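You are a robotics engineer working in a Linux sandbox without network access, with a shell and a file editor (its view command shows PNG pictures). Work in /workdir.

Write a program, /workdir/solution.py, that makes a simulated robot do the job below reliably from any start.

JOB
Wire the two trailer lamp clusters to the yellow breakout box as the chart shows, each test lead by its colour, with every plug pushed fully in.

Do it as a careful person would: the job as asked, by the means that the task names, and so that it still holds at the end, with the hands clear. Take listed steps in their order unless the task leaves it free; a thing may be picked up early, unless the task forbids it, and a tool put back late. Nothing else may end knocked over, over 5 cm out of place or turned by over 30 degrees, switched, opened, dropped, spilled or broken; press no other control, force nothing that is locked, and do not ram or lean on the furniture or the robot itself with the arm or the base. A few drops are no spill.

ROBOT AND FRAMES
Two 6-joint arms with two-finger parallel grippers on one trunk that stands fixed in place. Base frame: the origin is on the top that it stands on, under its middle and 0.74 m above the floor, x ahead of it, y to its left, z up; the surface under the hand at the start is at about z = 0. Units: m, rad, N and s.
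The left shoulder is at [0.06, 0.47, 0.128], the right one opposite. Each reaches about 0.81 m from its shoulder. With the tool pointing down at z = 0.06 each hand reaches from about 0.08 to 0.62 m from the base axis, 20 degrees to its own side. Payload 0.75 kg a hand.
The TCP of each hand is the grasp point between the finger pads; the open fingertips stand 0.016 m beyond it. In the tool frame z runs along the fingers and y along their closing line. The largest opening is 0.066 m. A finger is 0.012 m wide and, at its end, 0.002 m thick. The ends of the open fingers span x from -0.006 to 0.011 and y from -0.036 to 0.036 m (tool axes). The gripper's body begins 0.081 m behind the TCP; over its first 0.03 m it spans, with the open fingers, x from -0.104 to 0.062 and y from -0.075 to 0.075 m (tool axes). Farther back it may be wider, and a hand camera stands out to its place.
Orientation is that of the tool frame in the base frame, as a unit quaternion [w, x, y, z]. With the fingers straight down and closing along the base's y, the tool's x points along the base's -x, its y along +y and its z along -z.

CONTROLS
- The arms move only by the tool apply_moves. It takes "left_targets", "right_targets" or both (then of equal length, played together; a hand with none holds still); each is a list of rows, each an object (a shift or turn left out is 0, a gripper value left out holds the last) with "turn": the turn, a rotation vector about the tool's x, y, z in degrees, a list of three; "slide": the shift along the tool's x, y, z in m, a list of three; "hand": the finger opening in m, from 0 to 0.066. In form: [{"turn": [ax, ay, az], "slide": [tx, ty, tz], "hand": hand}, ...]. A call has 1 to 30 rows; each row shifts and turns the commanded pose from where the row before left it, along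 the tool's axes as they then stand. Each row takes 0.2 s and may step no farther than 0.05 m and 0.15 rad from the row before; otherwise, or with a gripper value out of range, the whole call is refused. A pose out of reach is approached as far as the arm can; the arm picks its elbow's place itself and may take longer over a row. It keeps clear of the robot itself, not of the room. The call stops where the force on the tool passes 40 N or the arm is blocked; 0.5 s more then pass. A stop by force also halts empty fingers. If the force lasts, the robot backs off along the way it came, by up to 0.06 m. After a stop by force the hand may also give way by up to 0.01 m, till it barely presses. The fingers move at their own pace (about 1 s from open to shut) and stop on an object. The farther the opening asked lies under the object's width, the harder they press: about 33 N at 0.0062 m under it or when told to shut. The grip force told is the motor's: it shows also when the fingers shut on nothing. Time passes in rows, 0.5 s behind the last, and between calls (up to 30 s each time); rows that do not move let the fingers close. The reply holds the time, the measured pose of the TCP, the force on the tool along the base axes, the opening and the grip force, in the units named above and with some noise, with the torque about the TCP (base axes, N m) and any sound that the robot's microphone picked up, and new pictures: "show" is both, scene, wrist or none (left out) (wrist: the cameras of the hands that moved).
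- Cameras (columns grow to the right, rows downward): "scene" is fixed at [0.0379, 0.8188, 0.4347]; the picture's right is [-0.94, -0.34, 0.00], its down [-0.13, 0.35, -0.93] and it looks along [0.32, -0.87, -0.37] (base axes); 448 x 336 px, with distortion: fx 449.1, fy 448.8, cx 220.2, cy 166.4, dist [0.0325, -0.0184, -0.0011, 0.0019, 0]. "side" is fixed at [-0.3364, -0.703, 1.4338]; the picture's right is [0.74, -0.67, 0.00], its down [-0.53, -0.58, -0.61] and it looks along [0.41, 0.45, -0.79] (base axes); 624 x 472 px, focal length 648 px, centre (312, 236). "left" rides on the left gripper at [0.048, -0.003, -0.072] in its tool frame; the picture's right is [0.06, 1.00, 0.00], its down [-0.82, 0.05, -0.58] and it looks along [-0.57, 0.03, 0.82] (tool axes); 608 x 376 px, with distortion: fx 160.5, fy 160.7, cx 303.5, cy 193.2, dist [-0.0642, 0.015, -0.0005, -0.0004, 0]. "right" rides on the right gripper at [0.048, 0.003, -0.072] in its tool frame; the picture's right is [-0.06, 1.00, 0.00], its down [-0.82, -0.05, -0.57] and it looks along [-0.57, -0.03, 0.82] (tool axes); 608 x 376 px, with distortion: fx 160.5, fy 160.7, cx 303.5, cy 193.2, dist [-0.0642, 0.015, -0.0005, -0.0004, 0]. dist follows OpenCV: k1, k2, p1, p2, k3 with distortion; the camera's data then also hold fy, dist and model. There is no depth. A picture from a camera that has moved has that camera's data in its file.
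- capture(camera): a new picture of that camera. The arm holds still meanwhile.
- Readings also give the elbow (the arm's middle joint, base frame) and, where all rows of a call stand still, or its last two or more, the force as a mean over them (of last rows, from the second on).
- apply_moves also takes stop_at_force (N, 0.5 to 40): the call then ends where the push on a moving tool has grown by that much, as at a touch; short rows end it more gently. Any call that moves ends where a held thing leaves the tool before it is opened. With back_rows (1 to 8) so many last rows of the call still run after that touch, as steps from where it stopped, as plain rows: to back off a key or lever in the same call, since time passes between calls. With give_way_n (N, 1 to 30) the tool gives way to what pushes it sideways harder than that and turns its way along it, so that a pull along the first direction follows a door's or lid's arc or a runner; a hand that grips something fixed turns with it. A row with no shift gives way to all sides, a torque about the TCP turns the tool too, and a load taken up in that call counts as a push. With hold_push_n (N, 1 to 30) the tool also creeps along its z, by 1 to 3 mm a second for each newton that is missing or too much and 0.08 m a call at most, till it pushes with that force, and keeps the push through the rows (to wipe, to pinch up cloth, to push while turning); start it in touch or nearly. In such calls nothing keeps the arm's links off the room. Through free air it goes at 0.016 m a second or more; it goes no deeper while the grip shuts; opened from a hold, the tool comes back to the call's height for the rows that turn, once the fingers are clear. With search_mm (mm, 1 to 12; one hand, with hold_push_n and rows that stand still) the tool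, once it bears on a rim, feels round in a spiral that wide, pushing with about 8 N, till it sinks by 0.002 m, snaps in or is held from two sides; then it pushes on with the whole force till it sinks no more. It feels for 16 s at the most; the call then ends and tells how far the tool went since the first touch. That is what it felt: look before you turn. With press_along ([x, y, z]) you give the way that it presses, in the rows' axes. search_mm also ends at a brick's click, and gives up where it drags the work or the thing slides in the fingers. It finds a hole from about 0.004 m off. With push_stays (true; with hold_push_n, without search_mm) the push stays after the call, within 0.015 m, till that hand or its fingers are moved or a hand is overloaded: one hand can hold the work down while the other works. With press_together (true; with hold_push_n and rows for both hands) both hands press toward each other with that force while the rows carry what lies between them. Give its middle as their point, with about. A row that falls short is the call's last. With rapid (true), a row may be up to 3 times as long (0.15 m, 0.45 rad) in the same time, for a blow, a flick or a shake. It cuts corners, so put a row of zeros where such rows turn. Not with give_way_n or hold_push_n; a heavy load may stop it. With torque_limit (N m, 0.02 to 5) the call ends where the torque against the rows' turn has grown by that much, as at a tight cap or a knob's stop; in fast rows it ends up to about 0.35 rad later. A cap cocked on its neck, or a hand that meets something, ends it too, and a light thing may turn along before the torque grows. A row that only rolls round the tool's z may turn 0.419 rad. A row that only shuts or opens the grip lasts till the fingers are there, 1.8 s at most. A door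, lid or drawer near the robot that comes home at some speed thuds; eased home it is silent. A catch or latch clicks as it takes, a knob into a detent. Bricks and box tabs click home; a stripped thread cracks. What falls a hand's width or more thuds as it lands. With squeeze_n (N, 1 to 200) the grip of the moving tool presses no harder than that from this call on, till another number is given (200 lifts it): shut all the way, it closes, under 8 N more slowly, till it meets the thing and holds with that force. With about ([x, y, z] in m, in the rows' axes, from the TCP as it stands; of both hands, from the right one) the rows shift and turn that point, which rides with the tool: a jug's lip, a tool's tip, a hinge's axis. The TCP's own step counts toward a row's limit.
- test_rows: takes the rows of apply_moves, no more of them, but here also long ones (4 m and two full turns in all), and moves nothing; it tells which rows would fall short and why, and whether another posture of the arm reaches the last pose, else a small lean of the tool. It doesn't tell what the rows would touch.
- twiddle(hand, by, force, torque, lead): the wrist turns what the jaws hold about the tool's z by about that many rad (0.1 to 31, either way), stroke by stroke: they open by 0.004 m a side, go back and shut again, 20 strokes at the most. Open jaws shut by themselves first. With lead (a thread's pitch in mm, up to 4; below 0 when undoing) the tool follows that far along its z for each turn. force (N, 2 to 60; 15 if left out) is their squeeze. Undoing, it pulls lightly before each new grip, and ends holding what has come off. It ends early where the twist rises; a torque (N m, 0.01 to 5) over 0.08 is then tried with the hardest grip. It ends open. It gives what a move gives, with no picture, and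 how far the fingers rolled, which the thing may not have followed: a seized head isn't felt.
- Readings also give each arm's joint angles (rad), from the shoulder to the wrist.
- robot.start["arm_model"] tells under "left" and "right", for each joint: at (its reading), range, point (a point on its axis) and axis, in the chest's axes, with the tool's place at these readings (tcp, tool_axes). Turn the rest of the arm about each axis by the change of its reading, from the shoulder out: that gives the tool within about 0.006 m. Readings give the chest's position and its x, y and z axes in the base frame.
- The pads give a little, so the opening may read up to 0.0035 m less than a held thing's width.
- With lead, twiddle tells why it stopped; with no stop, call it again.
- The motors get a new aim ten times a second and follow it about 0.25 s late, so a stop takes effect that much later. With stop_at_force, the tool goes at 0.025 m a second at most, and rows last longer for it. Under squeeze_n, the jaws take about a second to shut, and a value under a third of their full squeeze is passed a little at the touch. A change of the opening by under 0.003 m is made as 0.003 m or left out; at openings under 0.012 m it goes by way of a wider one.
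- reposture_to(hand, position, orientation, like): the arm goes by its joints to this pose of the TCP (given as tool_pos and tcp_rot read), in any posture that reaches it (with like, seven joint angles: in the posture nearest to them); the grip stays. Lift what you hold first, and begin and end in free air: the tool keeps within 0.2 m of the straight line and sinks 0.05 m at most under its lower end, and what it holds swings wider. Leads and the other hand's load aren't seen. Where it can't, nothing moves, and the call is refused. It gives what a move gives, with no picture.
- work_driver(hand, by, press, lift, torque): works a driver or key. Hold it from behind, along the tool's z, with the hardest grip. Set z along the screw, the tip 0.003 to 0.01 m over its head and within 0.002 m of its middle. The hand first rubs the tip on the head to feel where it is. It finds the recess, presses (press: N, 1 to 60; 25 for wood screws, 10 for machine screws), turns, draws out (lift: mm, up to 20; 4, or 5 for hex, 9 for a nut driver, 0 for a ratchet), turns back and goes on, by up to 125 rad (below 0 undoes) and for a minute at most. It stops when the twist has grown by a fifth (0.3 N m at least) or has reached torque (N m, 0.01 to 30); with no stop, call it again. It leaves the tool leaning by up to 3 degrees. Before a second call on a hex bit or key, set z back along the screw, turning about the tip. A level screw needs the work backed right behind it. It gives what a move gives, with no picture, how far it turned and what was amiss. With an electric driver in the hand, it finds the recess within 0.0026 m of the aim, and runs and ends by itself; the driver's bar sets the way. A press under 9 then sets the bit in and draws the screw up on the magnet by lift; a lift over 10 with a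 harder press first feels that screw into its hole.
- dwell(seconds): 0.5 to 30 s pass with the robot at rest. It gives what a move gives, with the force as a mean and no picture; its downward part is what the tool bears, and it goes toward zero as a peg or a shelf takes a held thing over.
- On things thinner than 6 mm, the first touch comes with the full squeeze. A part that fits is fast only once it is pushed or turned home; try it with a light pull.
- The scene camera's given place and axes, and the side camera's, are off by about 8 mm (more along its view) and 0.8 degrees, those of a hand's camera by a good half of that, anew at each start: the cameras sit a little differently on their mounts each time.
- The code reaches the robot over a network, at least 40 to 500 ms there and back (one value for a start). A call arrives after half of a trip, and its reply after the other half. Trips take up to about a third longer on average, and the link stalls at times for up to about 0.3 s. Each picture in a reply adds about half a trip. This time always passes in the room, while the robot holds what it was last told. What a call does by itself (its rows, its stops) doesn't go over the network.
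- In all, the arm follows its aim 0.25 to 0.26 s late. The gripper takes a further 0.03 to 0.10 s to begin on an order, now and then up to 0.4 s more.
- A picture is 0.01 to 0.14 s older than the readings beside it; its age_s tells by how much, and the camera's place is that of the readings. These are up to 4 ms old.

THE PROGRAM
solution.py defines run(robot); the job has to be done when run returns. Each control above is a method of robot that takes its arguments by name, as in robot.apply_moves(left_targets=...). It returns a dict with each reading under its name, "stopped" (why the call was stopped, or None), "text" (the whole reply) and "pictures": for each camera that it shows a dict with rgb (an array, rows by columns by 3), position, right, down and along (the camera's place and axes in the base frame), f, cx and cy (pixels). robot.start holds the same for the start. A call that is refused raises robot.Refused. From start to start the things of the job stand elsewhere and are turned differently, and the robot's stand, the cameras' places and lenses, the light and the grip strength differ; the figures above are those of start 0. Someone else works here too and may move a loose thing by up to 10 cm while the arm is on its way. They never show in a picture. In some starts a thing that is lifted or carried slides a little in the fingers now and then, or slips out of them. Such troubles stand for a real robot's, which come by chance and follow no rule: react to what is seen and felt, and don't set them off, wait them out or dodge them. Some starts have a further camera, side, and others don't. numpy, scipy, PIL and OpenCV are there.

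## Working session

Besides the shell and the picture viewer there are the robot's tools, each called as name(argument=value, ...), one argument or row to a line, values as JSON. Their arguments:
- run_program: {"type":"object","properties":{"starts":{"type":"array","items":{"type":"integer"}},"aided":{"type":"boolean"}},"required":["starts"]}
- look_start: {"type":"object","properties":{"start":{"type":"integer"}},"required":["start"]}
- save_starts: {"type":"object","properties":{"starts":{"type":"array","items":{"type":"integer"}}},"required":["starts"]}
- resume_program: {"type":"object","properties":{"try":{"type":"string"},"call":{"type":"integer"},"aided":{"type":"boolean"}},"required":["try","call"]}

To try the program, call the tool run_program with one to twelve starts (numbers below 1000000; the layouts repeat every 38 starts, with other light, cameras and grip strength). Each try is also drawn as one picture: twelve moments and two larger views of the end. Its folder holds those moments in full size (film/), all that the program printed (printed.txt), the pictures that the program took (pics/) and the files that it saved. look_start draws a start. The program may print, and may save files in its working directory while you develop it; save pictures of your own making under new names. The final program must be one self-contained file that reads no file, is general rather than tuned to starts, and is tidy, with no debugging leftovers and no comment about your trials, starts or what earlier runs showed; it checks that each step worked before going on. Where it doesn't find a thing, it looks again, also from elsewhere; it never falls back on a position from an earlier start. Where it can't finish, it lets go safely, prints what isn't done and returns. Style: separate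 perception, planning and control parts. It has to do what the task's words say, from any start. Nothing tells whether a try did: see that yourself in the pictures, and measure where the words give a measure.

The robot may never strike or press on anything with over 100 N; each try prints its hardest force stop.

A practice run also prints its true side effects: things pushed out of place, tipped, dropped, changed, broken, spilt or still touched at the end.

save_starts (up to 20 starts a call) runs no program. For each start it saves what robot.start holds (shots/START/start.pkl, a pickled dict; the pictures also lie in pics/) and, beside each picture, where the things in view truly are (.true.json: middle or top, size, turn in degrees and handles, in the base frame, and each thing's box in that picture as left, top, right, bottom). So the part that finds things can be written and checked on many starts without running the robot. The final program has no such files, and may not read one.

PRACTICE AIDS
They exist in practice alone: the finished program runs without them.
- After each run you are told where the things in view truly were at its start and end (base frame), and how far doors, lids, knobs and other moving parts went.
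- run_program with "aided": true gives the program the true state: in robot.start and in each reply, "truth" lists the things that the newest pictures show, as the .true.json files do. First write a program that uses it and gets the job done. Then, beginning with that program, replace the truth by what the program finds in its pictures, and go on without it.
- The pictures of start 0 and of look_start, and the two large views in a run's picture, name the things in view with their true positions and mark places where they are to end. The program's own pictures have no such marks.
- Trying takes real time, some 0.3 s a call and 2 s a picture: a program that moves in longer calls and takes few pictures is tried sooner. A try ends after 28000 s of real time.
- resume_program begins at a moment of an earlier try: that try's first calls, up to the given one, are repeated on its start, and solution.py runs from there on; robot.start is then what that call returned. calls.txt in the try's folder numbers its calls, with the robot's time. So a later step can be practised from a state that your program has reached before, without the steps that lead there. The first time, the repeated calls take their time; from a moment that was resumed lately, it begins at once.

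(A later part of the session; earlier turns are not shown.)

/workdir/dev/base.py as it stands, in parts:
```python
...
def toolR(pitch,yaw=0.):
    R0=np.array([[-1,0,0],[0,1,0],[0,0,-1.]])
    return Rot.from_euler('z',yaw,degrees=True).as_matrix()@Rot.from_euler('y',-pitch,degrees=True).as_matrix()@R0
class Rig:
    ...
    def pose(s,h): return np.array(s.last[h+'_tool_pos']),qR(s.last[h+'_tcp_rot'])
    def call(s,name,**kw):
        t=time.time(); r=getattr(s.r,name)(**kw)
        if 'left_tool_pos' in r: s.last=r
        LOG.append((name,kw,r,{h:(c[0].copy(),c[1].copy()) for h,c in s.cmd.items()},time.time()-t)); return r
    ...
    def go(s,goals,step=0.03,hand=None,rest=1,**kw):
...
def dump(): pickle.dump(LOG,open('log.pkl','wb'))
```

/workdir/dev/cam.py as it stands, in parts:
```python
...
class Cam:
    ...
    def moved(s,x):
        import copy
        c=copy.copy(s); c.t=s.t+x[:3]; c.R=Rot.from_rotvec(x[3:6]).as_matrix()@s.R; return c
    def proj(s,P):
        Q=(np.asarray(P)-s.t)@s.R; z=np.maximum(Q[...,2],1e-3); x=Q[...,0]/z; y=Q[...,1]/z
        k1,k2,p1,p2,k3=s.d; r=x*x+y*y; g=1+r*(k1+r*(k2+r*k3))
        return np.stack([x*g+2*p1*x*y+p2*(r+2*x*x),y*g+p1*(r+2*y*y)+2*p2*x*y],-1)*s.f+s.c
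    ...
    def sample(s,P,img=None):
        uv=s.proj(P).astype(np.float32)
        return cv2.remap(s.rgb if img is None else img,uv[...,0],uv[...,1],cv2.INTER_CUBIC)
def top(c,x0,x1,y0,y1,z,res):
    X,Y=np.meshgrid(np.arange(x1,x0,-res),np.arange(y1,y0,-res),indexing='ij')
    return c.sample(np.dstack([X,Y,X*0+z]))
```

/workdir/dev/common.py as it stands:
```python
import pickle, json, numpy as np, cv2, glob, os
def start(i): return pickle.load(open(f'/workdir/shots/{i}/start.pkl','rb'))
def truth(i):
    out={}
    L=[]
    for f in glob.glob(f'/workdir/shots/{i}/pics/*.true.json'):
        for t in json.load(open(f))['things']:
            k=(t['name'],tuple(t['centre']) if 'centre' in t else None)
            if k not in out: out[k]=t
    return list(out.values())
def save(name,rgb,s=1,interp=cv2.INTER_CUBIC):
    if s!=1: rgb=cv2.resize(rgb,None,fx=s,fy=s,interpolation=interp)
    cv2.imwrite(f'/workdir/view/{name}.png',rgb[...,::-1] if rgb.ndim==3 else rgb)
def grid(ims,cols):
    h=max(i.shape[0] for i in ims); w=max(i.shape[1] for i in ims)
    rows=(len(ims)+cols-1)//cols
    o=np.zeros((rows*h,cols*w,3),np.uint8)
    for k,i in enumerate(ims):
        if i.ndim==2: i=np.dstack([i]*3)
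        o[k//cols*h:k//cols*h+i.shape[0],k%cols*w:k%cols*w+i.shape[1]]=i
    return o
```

View /workdir/view/a.png

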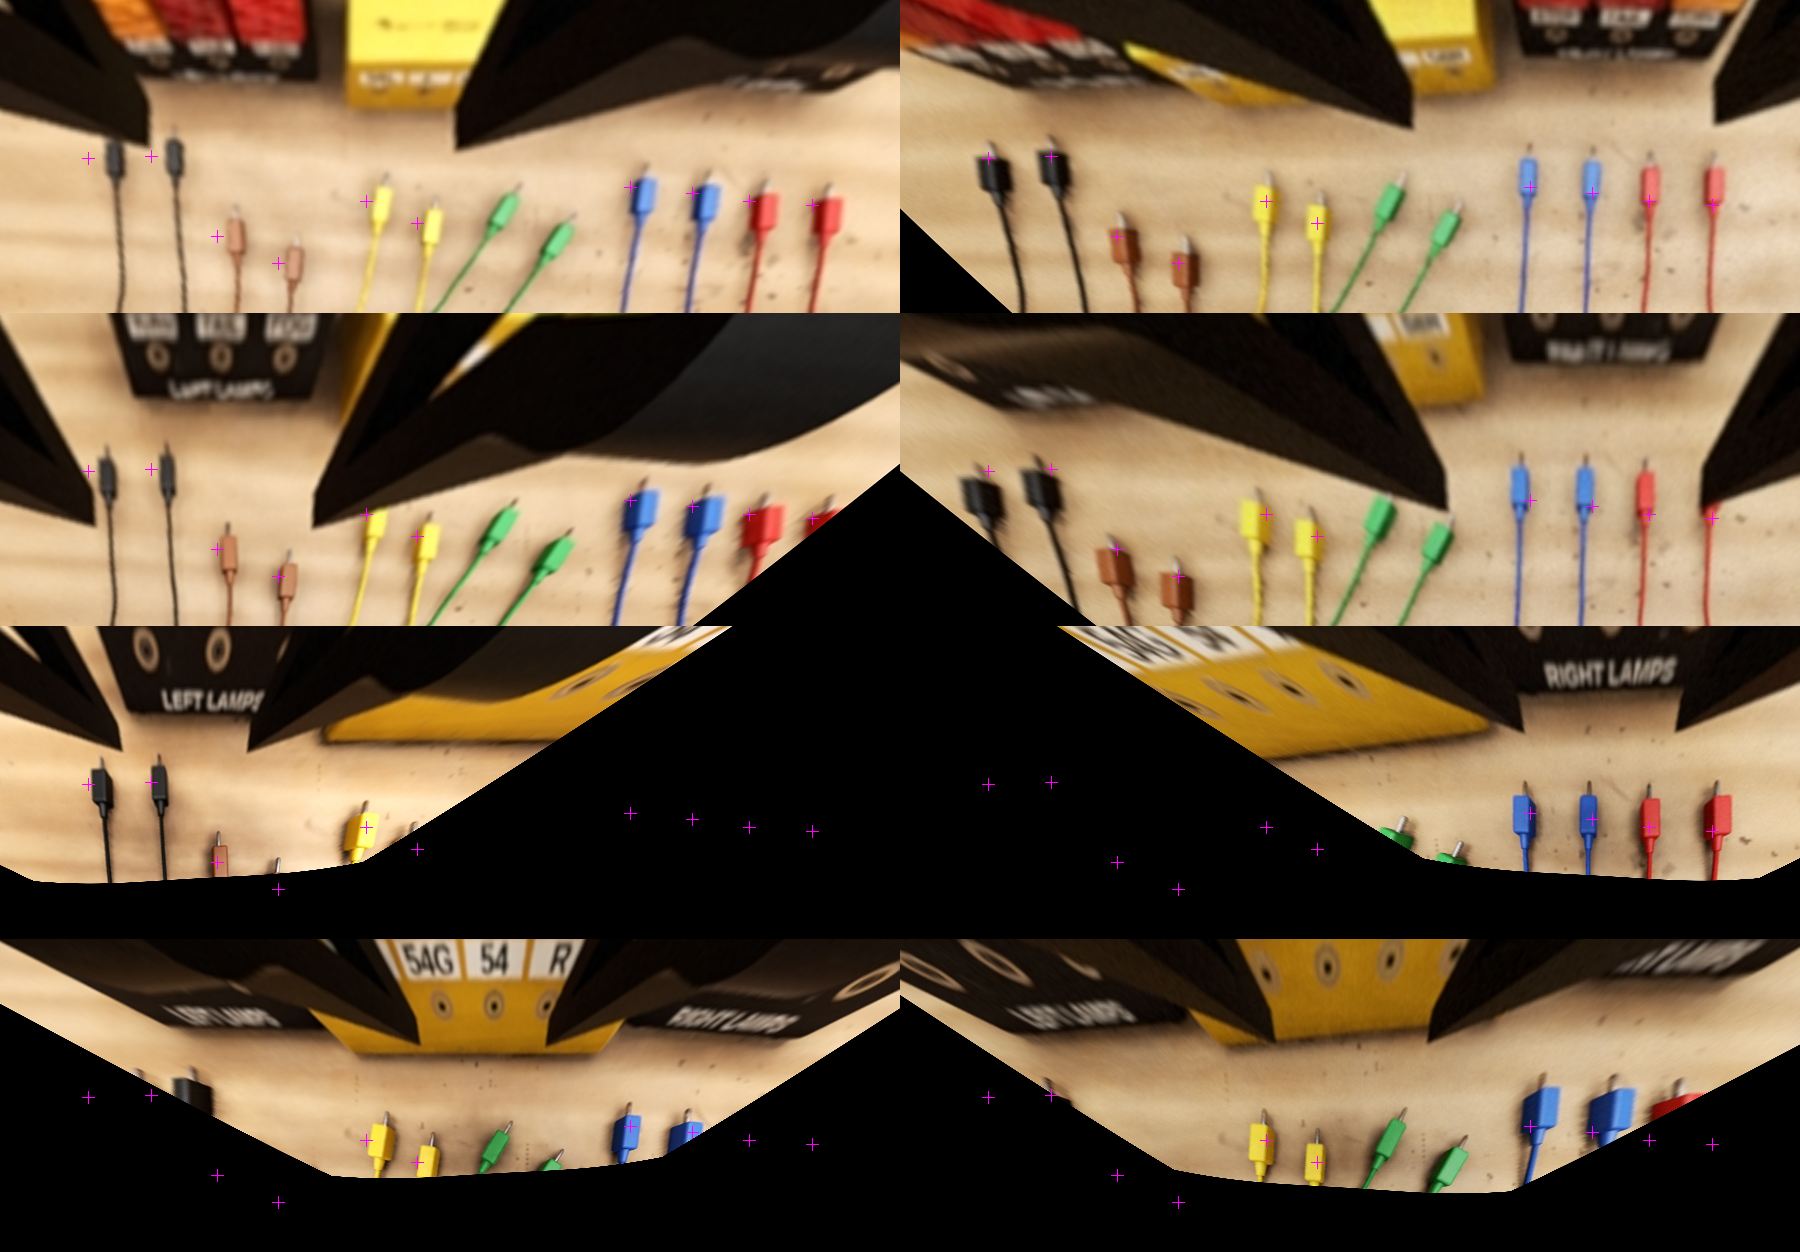

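```bash
cd /workdir/dev; python3 -c "
from common import *
from cam import *
ims=[]
for i in range(38):
  for h in ('left','right'):
    p=start(i)['pictures'][h]
    c=Cam(p); im=top(c,0.27,0.50,-0.3,0.42,0.0065,0.002)
    cv2.putText(im,f'{i}{h[0]}',(2,15),0,0.5,(255,0,255),1)
    ims.append(im)
    if i<6: print(p['f'],p['cx'],p['cy'],p['dist'],p['rgb'].shape)
save('a',grid(ims,5))
"
```

```text
160.5 303.5 193.2 [-0.0642  0.015  -0.0005 -0.0004  0.    ] (376, 608, 3)
160.5 303.5 193.2 [-0.0642  0.015  -0.0005 -0.0004  0.    ] (376, 608, 3)
160.5 303.5 193.2 [-0.0642  0.015  -0.0005 -0.0004  0.    ] (376, 608, 3)
160.5 303.5 193.2 [-0.0642  0.015  -0.0005 -0.0004  0.    ] (376, 608, 3)
160.5 303.5 193.2 [-0.0642  0.015  -0.0005 -0.0004  0.    ] (376, 608, 3)
160.5 303.5 193.2 [-0.0642  0.015  -0.0005 -0.0004  0.    ] (376, 608, 3)
160.5 303.5 193.2 [-0.0642  0.015  -0.0005 -0.0004  0.    ] (376, 608, 3)
160.5 303.5 193.2 [-0.0642  0.015  -0.0005 -0.0004  0.    ] (376, 608, 3)
160.5 303.5 193.2 [-0.0642  0.015  -0.0005 -0.0004  0.    ] (376, 608, 3)
160.5 303.5 193.2 [-0.0642  0.015  -0.0005 -0.0004  0.    ] (376, 608, 3)
160.5 303.5 193.2 [-0.0642  0.015  -0.0005 -0.0004  0.    ] (376, 608, 3)
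160.5 303.5 193.2 [-0.0642  0.015  -0.0005 -0.0004  0.    ] (376, 608, 3)
```

View /workdir/view/a.png

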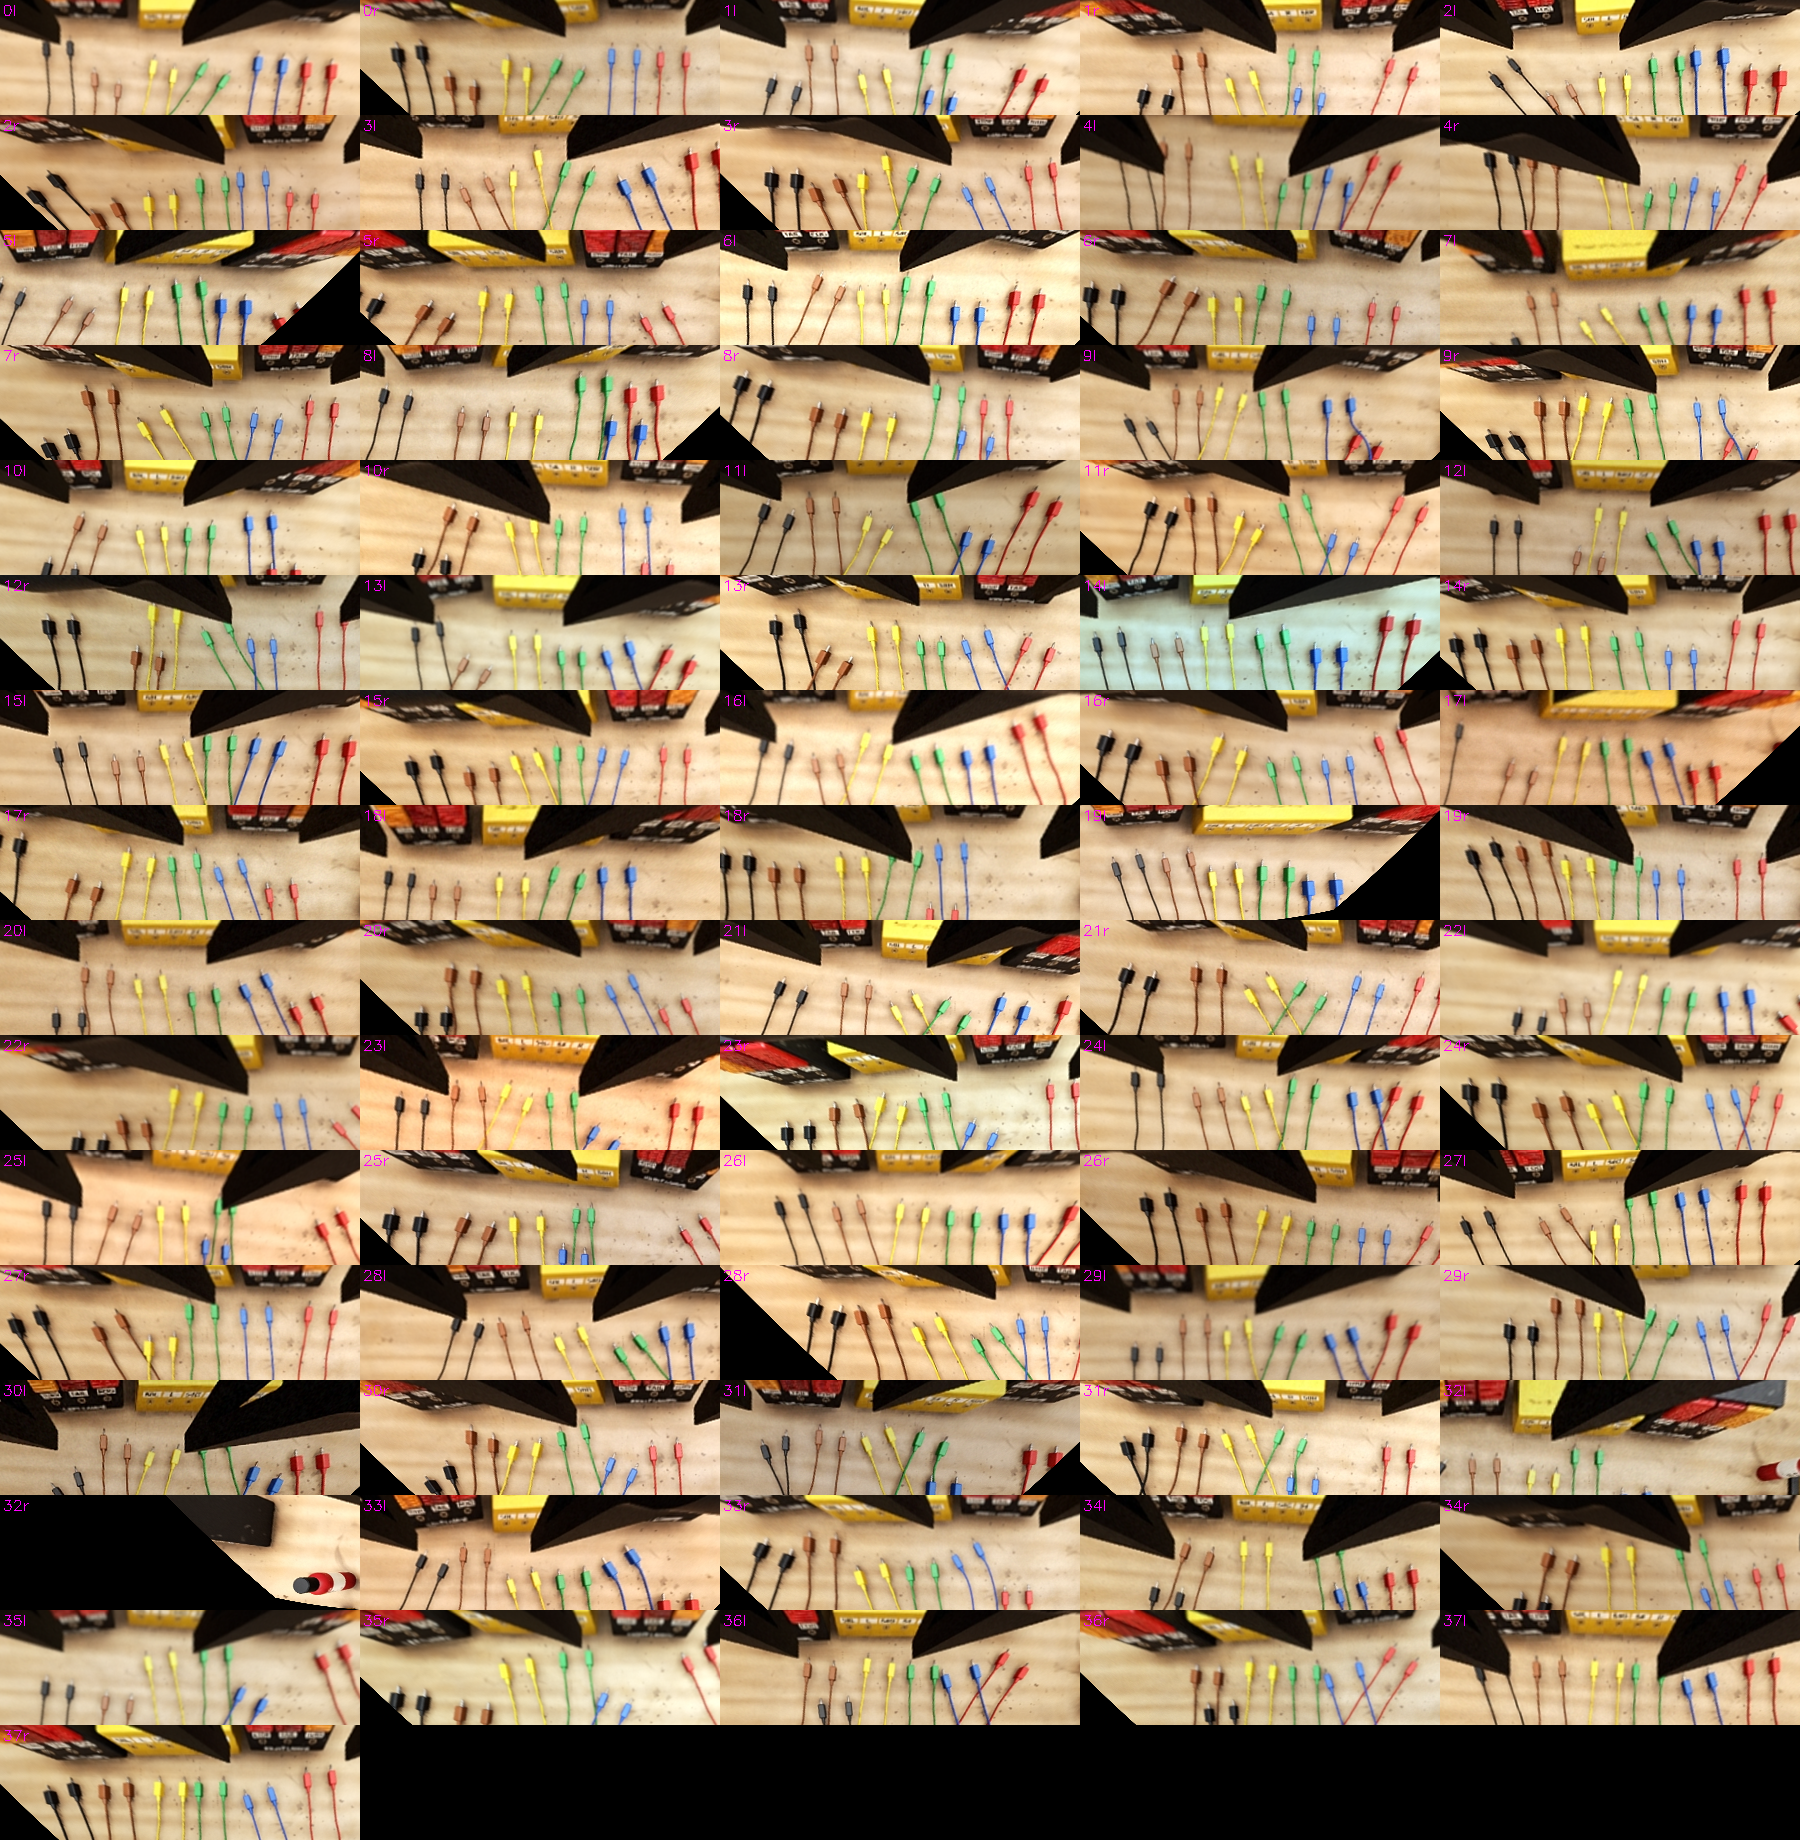

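```bash
cd /workdir/dev; cat > fit1.py <<'E'
from common import *
from cam import *
from scipy.optimize import least_squares
np.set_printoptions(precision=4,suppress=True,linewidth=200)
res=pickle.load(open('fit0.pkl','rb'))
C={k[0]:v[3].moved(v[0]) for k,v in res.items() if k[1]=='right'}
# hole pixels in the upright pictures
O={'STOP':{1:(287,157),2:(1484-1216,168),3:(868-608,549-376),9:(1479-1216,548-376)},
'TAIL':{1:(310,156),2:(1519-1216,163),3:(912-608,545-376),5:(1508-1216,916-752),9:(1511-1216,546-376)},
'TURN':{1:(332,154),2:(1549-1216,161),3:(955-608,542-376),9:(1542-1216,544-376)},
'54G':{3:(642-608,589-376),4:(31,974-752),7:(285,559-376)},
'54':{3:(692-608,583-376),4:(84,968-752),6:(865-608,180),7:(321,555-376)},
'R':{4:(128,962-752),6:(899-608,176)},
'58R':{1:(243,169),4:(170,957-752),6:(932-608,173)}}
for n,o in O.items():
    U={}
    for i,(u,v) in o.items():
        u,v=607-u,375-v; g=cv2.GaussianBlur(C[i].rgb[...,0].astype(np.float32),(0,0),0.8)
        w=cv2.resize(g[v-3:v+4,u-3:u+4],None,fx=10,fy=10,interpolation=cv2.INTER_CUBIC)[15:-15,15:-15]
        a,b=np.unravel_index(w.argmin(),w.shape); U[i]=np.array([u-3+(b+15.5)/10-.5,v-3+(a+15.5)/10-.5])
    r=least_squares(lambda P:np.concatenate([C[i].proj(P)-u for i,u in U.items()]),[0.5,-0.1,0.03],loss='soft_l1')
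    print(n,r.x,r.fun.round(1))
E
python3 fit1.py
```

```text
STOP [ 0.4703 -0.1103  0.0382] [ 0.2 -0.1 -5.2  4.8  0.4 -0.6  0.3 -0.1]
TAIL [ 0.4689 -0.1564  0.0381] [-2.2 -1.5  0.2  0.9  0.3 -0.1 -0.  -0.4  0.2  0.6]
TURN [ 0.4655 -0.2028  0.0379] [-3.1 -1.6 -0.1  0.6  0.6 -0.3  0.1  0.5]
54G [0.4451 0.0646 0.0357] [-27.7   3.8   0.8  -3.9   0.1   0.4]
54 [0.4463 0.0313 0.0369] [-17.5   4.6   1.4  -1.8  -0.4  -1.    0.3   1.4]
R [ 0.4485 -0.0022  0.0372] [-0.  -0.1  0.   0.2]
58R [ 0.4489 -0.0361  0.0371] [-4.   3.1  0.3 -0.2  0.2 -0.2]
```

```bash
cd /workdir/dev; cat > fit2.py <<'E'
from common import *
from cam import *
res=pickle.load(open('fit0.pkl','rb'))
C={k[0]:v[3].moved(v[0]) for k,v in res.items() if k[1]=='right'}
def face(c,x,y,a,W,H,d=0,res=0.00025):
    Z,U=np.meshgrid(np.arange(H,-0.01,-res),np.arange(W,-W,-res),indexing='ij')
    im=c.sample(np.dstack([x-np.sin(a)*U-d,y+np.cos(a)*U,Z])).copy()
    for z in np.arange(0,H,0.01): cv2.line(im,(0,int(round((H-z)/res))),(14,int(round((H-z)/res))),(0,255,255)); cv2.putText(im,str(int(round(z*1e3))),(16,int(round((H-z)/res))+4),0,.4,(0,255,255))
    for u in np.arange(-round(W,2),W,0.01): cv2.line(im,(int(round((W-u)/res)),im.shape[0]-12),(int(round((W-u)/res)),im.shape[0]),(0,255,255)); cv2.putText(im,str(int(round(u*1e3))),(int(round((W-u)/res))-10,im.shape[0]-16),0,.35,(0,255,255))
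    return im
ims=[face(C[i],0.4685,-0.1564,-0.052,0.115,0.135) for i in (3,9)]+[face(C[i],0.447,0.048,0.04,0.115,0.09) for i in (4,6,7,1)]
save('a',np.vstack([np.hstack(ims[k:k+2]) for k in (0,2,4)]))
E
python3 fit2.py
```

```text
(no output)
```

View /workdir/view/a.png

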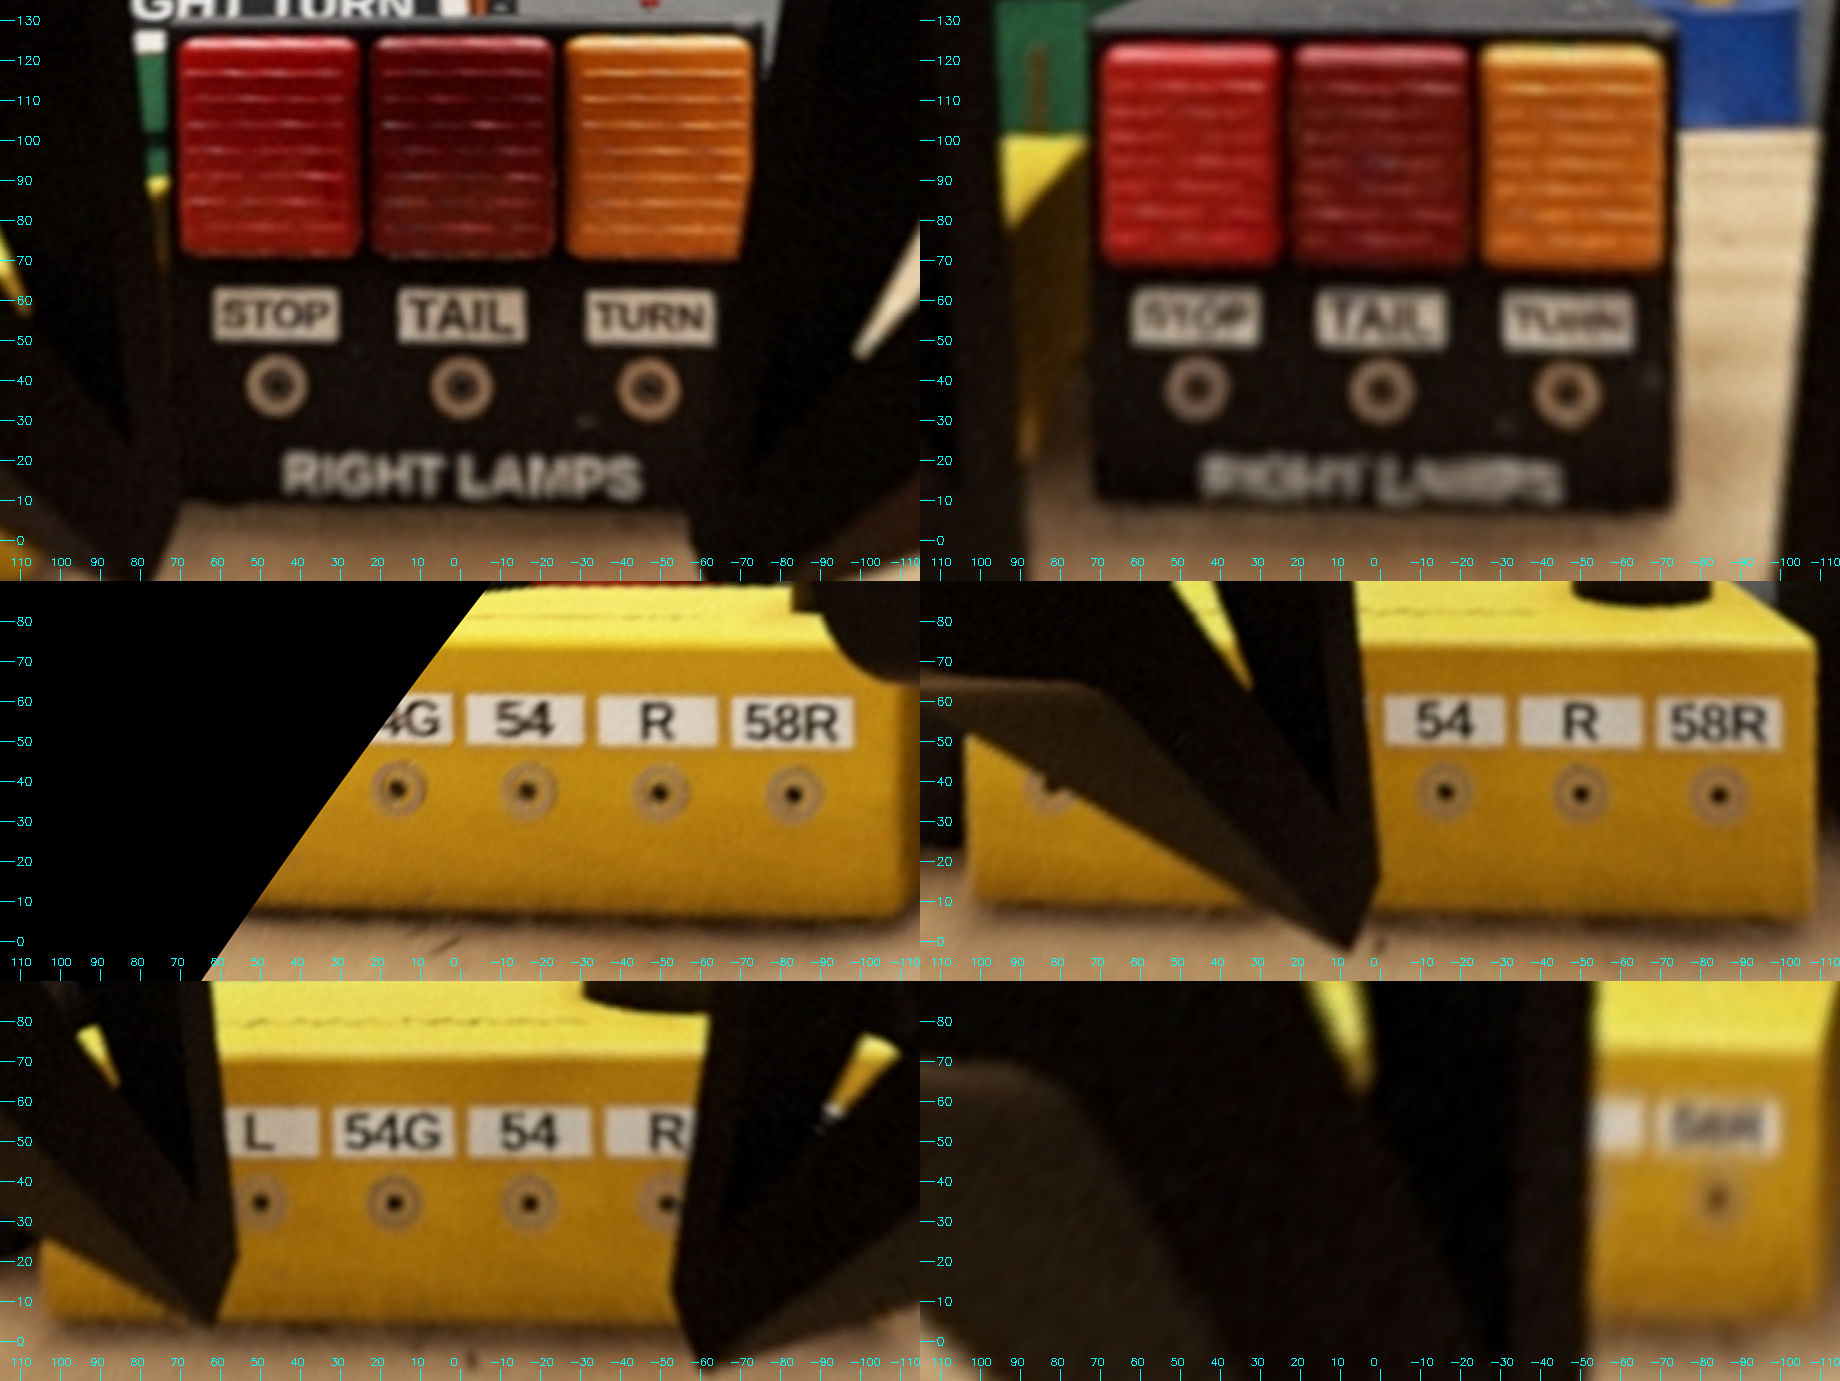

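```bash
cd /workdir; cat > dev/e2.py <<'E'
RE=Rot.from_rotvec([1.7,0.4,-4.2],degrees=True).as_matrix(); DT=np.array([0.0005,-0.002,-0.003]); CN=np.array([0.002,-0.0153,0.092])
def run(robot):
    g=Rig(robot); h='right'
    pic=robot.start['pictures'][h]; p,R=g.pose(h)
    Rc=R.T@np.array([pic['right'],pic['down'],pic['along']]).T; tc=R.T@(pic['position']-p)
    def tcp(corner,pitch,yaw):
        R=RE.T@toolR(pitch,yaw); return np.array(corner)-DT-RE@R@Rc@CN-R@tc,R
    def corner():
        p,R=g.pose(h); return p+R@tc+DT+RE@R@Rc@CN
    def settle(c,pitch,yaw,n=3,**kw):
        p,R=tcp(c,pitch,yaw); g.go({h:(p,R)})
        for i in range(n):
            e=p-g.pose(h)[0]
            g.go({h:(g.cmd[h][0]+e,R)},**(kw if i==n-1 else {}))
        print('corner',corner().round(4))
    def look(): 
        for c in('left','right'): g.call('capture',camera=c)
    try:
        g.go({'left':([0.33,0.15,0.15],toolR(30,-40)),h:tcp([0.369,-0.1335,0.06],20,-5)},hand=0.066)
        g.go({'left':([0.39,0.04,0.06],toolR(40,-80))},show='both')
        g.go({h:tcp([0.369,-0.1335,0.03],20,-5)},hand=0.035,show='wrist')
        settle([0.369,-0.1335,0.02],20,-5,2,show='wrist')
        for z in (0.01,0.005,0.0,-0.004,-0.008):
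            g.go({h:tcp([0.369,-0.1335,z],20,-5)}); print('corner',corner().round(4))
        look()
        g.go({h:tcp([0.369,-0.1335,-0.003],20,-5)})
        r=g.call('apply_moves',right_targets=[{'hand':0.0}],show='wrist'); print(r['text']); print('corner',corner().round(4))
        r=g.go({h:tcp([0.38,-0.14,0.04],20,-4)},show='both'); look()
        print([t for t in g.last['truth'] if t['name']=='blue plug'])
        settle([0.425,-0.154,0.033],20,-3,4,show='both'); look()
        print([t for t in g.last['truth'] if t['name']=='blue plug'])
    finally: dump()
E
cat dev/base.py dev/e2.py > solution.py
```

```text
(no output)
```

run_program(
  starts=[0],
  aided=true,
)

```text
start 0: the program ran to its end; ended at 24 s after 25 calls; force stops 0; side effects: blue test lead b is still touched; picture: runs/004_start0/film.png
truly, at the start (base frame, m): yellow test lead middle [0.243, 0.127, 0.003]; yellow plug middle [0.369, 0.127, 0.007], turned -98.0 degrees; yellow plug middle [0.351, 0.086, 0.007], turned -97.0 degrees; blue test lead middle [0.259, -0.098, 0.003]; blue plug middle [0.38, -0.084, 0.007], turned -95.0 degrees; blue plug middle [0.375, -0.134, 0.007], turned -95.0 degrees; black test lead middle [0.286, 0.318, 0.003]; black plug middle [0.403, 0.349, 0.007], turned -87.0 degrees; black plug middle [0.405, 0.299, 0.007], turned -87.0 degrees; brown test lead middle [0.214, 0.238, 0.003]; brown plug middle [0.341, 0.246, 0.007], turned -87.0 degrees; brown plug middle [0.319, 0.197, 0.007], turned -94.0 degrees; red test lead middle [0.249, -0.199, 0.003]; red plug middle [0.369, -0.18, 0.007], turned -93.0 degrees; red plug middle [0.366, -0.23, 0.007], turned -93.0 degrees; green test lead middle [0.255, 0.07, 0.003]
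truly, at the end (base frame, m): yellow test lead middle [0.243, 0.127, 0.003]; yellow plug middle [0.369, 0.127, 0.007], turned -98.0 degrees; yellow plug middle [0.351, 0.086, 0.007], turned -97.0 degrees; blue test lead middle [0.291, -0.134, 0.011]; blue plug middle [0.38, -0.084, 0.007], turned -95.0 degrees; blue plug middle [0.429, -0.153, 0.036], turned -92.0 degrees; black test lead middle [0.286, 0.318, 0.003]; black plug middle [0.403, 0.349, 0.007], turned -87.0 degrees; black plug middle [0.405, 0.299, 0.007], turned -87.0 degrees; brown test lead middle [0.214, 0.238, 0.003]; brown plug middle [0.341, 0.246, 0.007], turned -87.0 degrees; brown plug middle [0.319, 0.197, 0.007], turned -94.0 degrees; red test lead middle [0.249, -0.199, 0.003]; red plug middle [0.369, -0.18, 0.007], turned -93.0 degrees; red plug middle [0.366, -0.23, 0.007], turned -93.0 degrees; green test lead middle [0.255, 0.07, 0.003]
1.7, 12.0] w 0.0355 None real 0.6
corner [ 0.3709 -0.1313  0.0024]
14 right t 15.4 cmd [ 0.372  -0.1302  0.0137] err mm [1.6 2.1 5.4] deg [ 0.2 -0.5  0.3] F [4.1, 5.6, 4.5] w 0.035 None real 0.9
time_s: 16.6
left_tool_pos: [0.3898, 0.0415, 0.06]
left_tcp_rot: [0.263, 0.603, 0.721, -0.219]
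left_force: [-3.6, 2.5, 2.7]
left_mean force: [-3.99, 3.33, 1.99]
left_torque: [0.03, -0.13, 0.03]
left_gripper_width: 0.066
left_finger_force: 0.0
left_joint angles: [0.778, 0.428, 0.0, 1.716, 0.799, 0.541, -1.22]
left_elbow: [0.1871, 0.345, 0.3759]
right_tool_pos: [0.3741, -0.1312, 0.019]
right_tcp_rot: [0.18, 0.006, 0.983, -0.016]
right_force: [2.7, 3.0, 7.3]
right_mean force: [2.21, 2.95, 6.23]
right_torque: [-0.31, 0.29, -0.11]
right_gripper_width: 0.0117
right_finger_force: 33.3
right_joint angles: [0.958, 0.421, 0.0, 1.761, -0.436, 0.824, 1.248]
right_elbow: [0.1621, -0.3249, 0.3779]
right joints allow a turn about the tool's z of: [1.745, -4.189]
chest position: [0.0, -0.0001, 0.1281]
chest axes: [[1.0, 0.0, 0.0001], [0.0, 1.0, 0.0], [-0.0001, 0.0, 1.0]]
corner [ 0.3712 -0.1346  0.0023]
16 right t 17.9 cmd [ 0.3829 -0.1366  0.0567] err mm [ -2.9  -4.2 -10.1] deg [-0.8  1.   0. ] F [-0.1, 0.7, -7.3] w 0.0117 None real 2.3
[{'name': 'blue plug', 'centre': [0.38, -0.084, 0.007], 'size': [0.013, 0.013, 0.052], 'yaw': -95.0, 'tilt': 90, 'foot_top_z': [0.0, 0.013]}, {'name': 'blue plug', 'centre': [0.381, -0.144, 0.034], 'size': [0.013, 0.013, 0.052], 'yaw': -93.0, 'tilt': 89, 'foot_top_z': [0.027, 0.042]}]
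19 right t 19.5 cmd [ 0.4279 -0.1506  0.0497] err mm [-1.8 -4.1  2.1] deg [ 0.1  0.  -0.2] F [-8.2, -9.6, 1.2] w 0.0117 None real 2.0
20 right t 20.5 cmd [ 0.4297 -0.1464  0.0475] err mm [-1.1 -3.3  1.7] deg [ 0.1  0.  -0.1] F [-8.7, -9.2, 0.0] w 0.0117 None real 1.5
21 right t 21.5 cmd [ 0.4289 -0.1473  0.048 ] err mm [-0.  -2.   1.5] deg [ 0.2 -0.1 -0.1] F [-5.8, -6.4, -0.8] w 0.0117 None real 1.1
22 right t 22.5 cmd [ 0.4279 -0.1485  0.0481] err mm [ 1.  -0.8  1.4] deg [ 0.2 -0.1 -0.1] F [3.7, 3.2, 1.5] w 0.0117 None real 0.9
23 right t 23.5 cmd [ 0.4269 -0.1498  0.0483] err mm [1.5 0.1 0.4] deg [ 0.1  0.  -0.2] F [5.7, 5.7, 1.8] w 0.0117 None real 1.8
corner [ 0.4255 -0.1531  0.032 ]
[{'name': 'blue plug', 'centre': [0.38, -0.084, 0.007], 'size': [0.013, 0.013, 0.052], 'yaw': -95.0, 'tilt': 90, 'foot_top_z': [0.0, 0.013]}, {'name': 'blue plug', 'centre': [0.43, -0.153, 0.036], 'size': [0.013, 0.013, 0.052], 'yaw': -92.0, 'tilt': 90, 'foot_top_z': [0.03, 0.043]}]
```

```bash
cd /workdir/dev; head -32 ../runs/004_start0/printed.txt | cut -c1-200; cat >> common.py <<'E'
def load(run):
    d=glob.glob(f'/workdir/runs/{run:03d}_*')[0]
    return pickle.load(open(d+'/log.pkl','rb'))
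def crop(L,i,c,x0,y0,w,h,s):
    im=L[i][2]['pictures'][c]['rgb']
    if c in('left','right'): im=im[::-1,::-1]
    im=cv2.resize(im[y0:y0+h,x0:x0+w],None,fx=s,fy=s,interpolation=cv2.INTER_CUBIC); cv2.putText(im,f'{i}{c}',(5,20),0,0.7,(255,0,255),2); return im
E
python3 -c "
from common import *
L=load(4)
print([(i,list(e[2].get('pictures',{}))) for i,e in enumerate(L) if e[2].get('pictures')])
save('a',grid([crop(L,i,'right',200,90,208,200,3) for i in (6,15,25)]+[crop(L,i,'left',200,90,208,200,3) for i in (12,17,24)],3))
"
```

```text
1 left t 2.4 cmd [0.33 0.15 0.15] err mm [-0.3 -1.2 -4.8] deg [0.5 0.5 0.1] F [6.9, -10.0, -0.5] w 0.066 None real 1.3
1 right t 2.4 cmd [ 0.372  -0.1302  0.0767] err mm [0.6 1.7 6.2] deg [ 0.6 -0.3  0. ] F [1.1, 0.4, 5.0] w 0.066 None real 1.3
2 left t 4.4 cmd [0.39 0.04 0.06] err mm [-0.7  2.2  0.5] deg [ 0.1 -0.1  0.2] F [-8.3, 6.9, 1.8] w 0.066 None real 1.9
3 right t 5.8 cmd [ 0.372  -0.1302  0.0467] err mm [1.2 1.2 5.4] deg [ 0.4 -0.3  0.1] F [0.8, 3.1, 4.4] w 0.035 None real 1.2
4 right t 6.9 cmd [ 0.372  -0.1302  0.0367] err mm [1.1 1.3 5.7] deg [ 0.4 -0.3  0. ] F [0.6, 1.5, 5.1] w 0.035 None real 0.5
5 right t 7.9 cmd [ 0.3709 -0.1314  0.031 ] err mm [1.6 1.2 6.1] deg [ 0.3 -0.3 -0.1] F [1.1, 2.0, 4.2] w 0.035 None real 0.5
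6 right t 8.9 cmd [ 0.3703 -0.1314  0.0307] err mm [2.1 1.  6.1] deg [ 0.3 -0.3 -0.1] F [1.2, 0.7, 4.4] w 0.035 None real 1.1
corner [ 0.3695 -0.1337  0.0201]
7 right t 10.0 cmd [ 0.372  -0.1302  0.0267] err mm [0.8 0.2 4.9] deg [ 0.2 -0.1 -0. ] F [-1.0, -1.8, 4.0] w 0.035 None real 0.6
corner [ 0.3699 -0.1333  0.0149]
8 right t 11.0 cmd [ 0.372  -0.1302  0.0217] err mm [1.5 1.4 5.7] deg [ 0.3 -0.1 -0. ] F [0.8, 1.5, 3.9] w 0.035 None real 0.7
corner [ 0.3706 -0.1321  0.0107]
9 right t 12.0 cmd [ 0.372  -0.1302  0.0167] err mm [1.6 1.5 6. ] deg [ 0.3 -0.3 -0.1] F [1.5, 2.2, 4.3] w 0.035 None real 0.5
corner [ 0.3707 -0.132   0.006 ]
10 right t 13.0 cmd [ 0.372  -0.1302  0.0127] err mm [1.8 1.9 6.4] deg [ 0.4 -0.3  0. ] F [1.1, 1.2, 5.2] w 0.035 None real 0.6
corner [ 0.3709 -0.1316  0.0024]
11 right t 14.0 cmd [ 0.372  -0.1302  0.0087] err mm [ 1.7  2.2 10.4] deg [ 0.3 -0.5 -0. ] F [-0.7, 1.7, 12.0] w 0.0355 None real 0.6
corner [ 0.3709 -0.1313  0.0024]
14 right t 15.4 cmd [ 0.372  -0.1302  0.0137] err mm [1.6 2.1 5.4] deg [ 0.2 -0.5  0.3] F [4.1, 5.6, 4.5] w 0.035 None real 0.9
time_s: 16.6
left_tool_pos: [0.3898, 0.0415, 0.06]
left_tcp_rot: [0.263, 0.603, 0.721, -0.219]
left_force: [-3.6, 2.5, 2.7]
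left_mean force: [-3.99, 3.33, 1.99]
left_torque: [0.03, -0.13, 0.03]
left_gripper_width: 0.066
left_finger_force: 0.0
left_joint angles: [0.778, 0.428, 0.0, 1.716, 0.799, 0.541, -1.22]
left_elbow: [0.1871, 0.345, 0.3759]
right_tool_pos: [0.3741, -0.1312, 0.019]
right_tcp_rot: [0.18, 0.006, 0.983, -0.016]
right_force: [2.7, 3.0, 7.3]
[(0, ['scene', 'right', 'left', 'side']), (2, ['scene', 'left']), (3, ['right']), (6, ['right']), (12, ['left']), (13, ['right']), (15, ['right']), (16, ['scene', 'right']), (17, ['left']), (18, ['right']), (23, ['scene', 'right']), (24, ['left']), (25, ['right'])]
```

View /workdir/view/a.png

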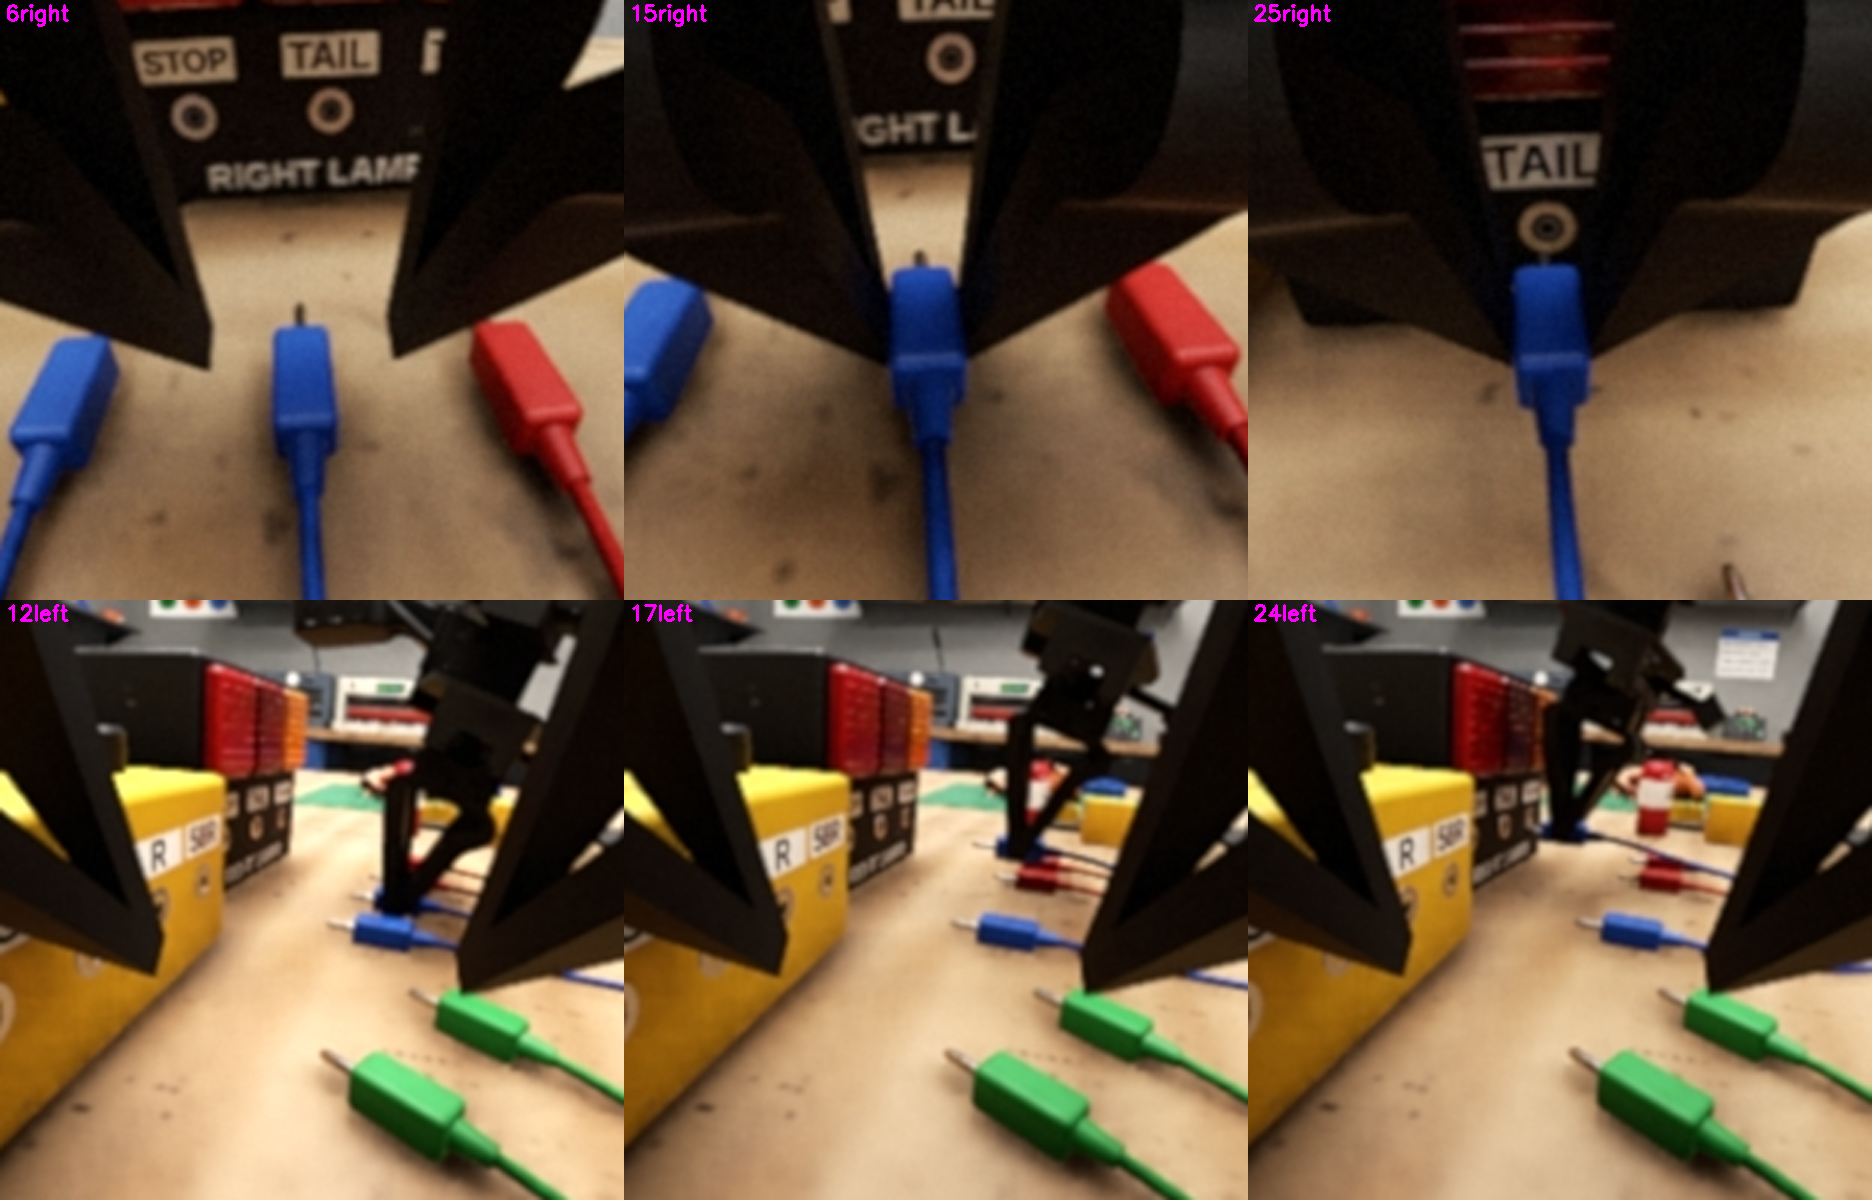

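```bash
cd /workdir; python3 - <<'E'
s=open('dev/e2.py').read()
head=s[:s.index('    try:')]
open('dev/e2h.py','w').write(head+'''    g.cmd[h]=(np.array([0.4269,-0.1498,0.0483]),tcp([0,0,0],20,-3)[1])
    def tr(): print('   ',[(t['centre'],t['yaw'],t['tilt']) for t in g.last['truth'] if t['name']=='blue plug' and t['centre'][2]>0.01],'corner',corner().round(4),[l for l in g.last['text'].split('\\n') if not l.startswith(('left','right','chest','time'))])
''')
open('dev/e3.py','w').write('''    try:
        d=np.array([1,-0.05,0])
        g.go({h:(g.cmd[h][0]+d*0.008+[0,0.001,0.003],g.cmd[h][1])},show='wrist'); tr()
        for i in range(14):
            g.go({h:(g.cmd[h][0]+d*0.003,g.cmd[h][1])},show='wrist'); tr()
            if g.last['stopped']: break
        look()
        g.go({h:(g.cmd[h][0]-d*0.008,g.cmd[h][1])},show='wrist'); tr()
        g.go({h:(g.cmd[h][0],g.cmd[h][1])},hand=0.02,show='wrist'); tr()
        g.go({h:(g.cmd[h][0]+[-0.02,0,0.04],g.cmd[h][1])},show='wrist'); tr()
        look()
    finally: dump()
''')
E
cat dev/base.py dev/e2h.py dev/e3.py > solution.py
```

```text
(no output)
```

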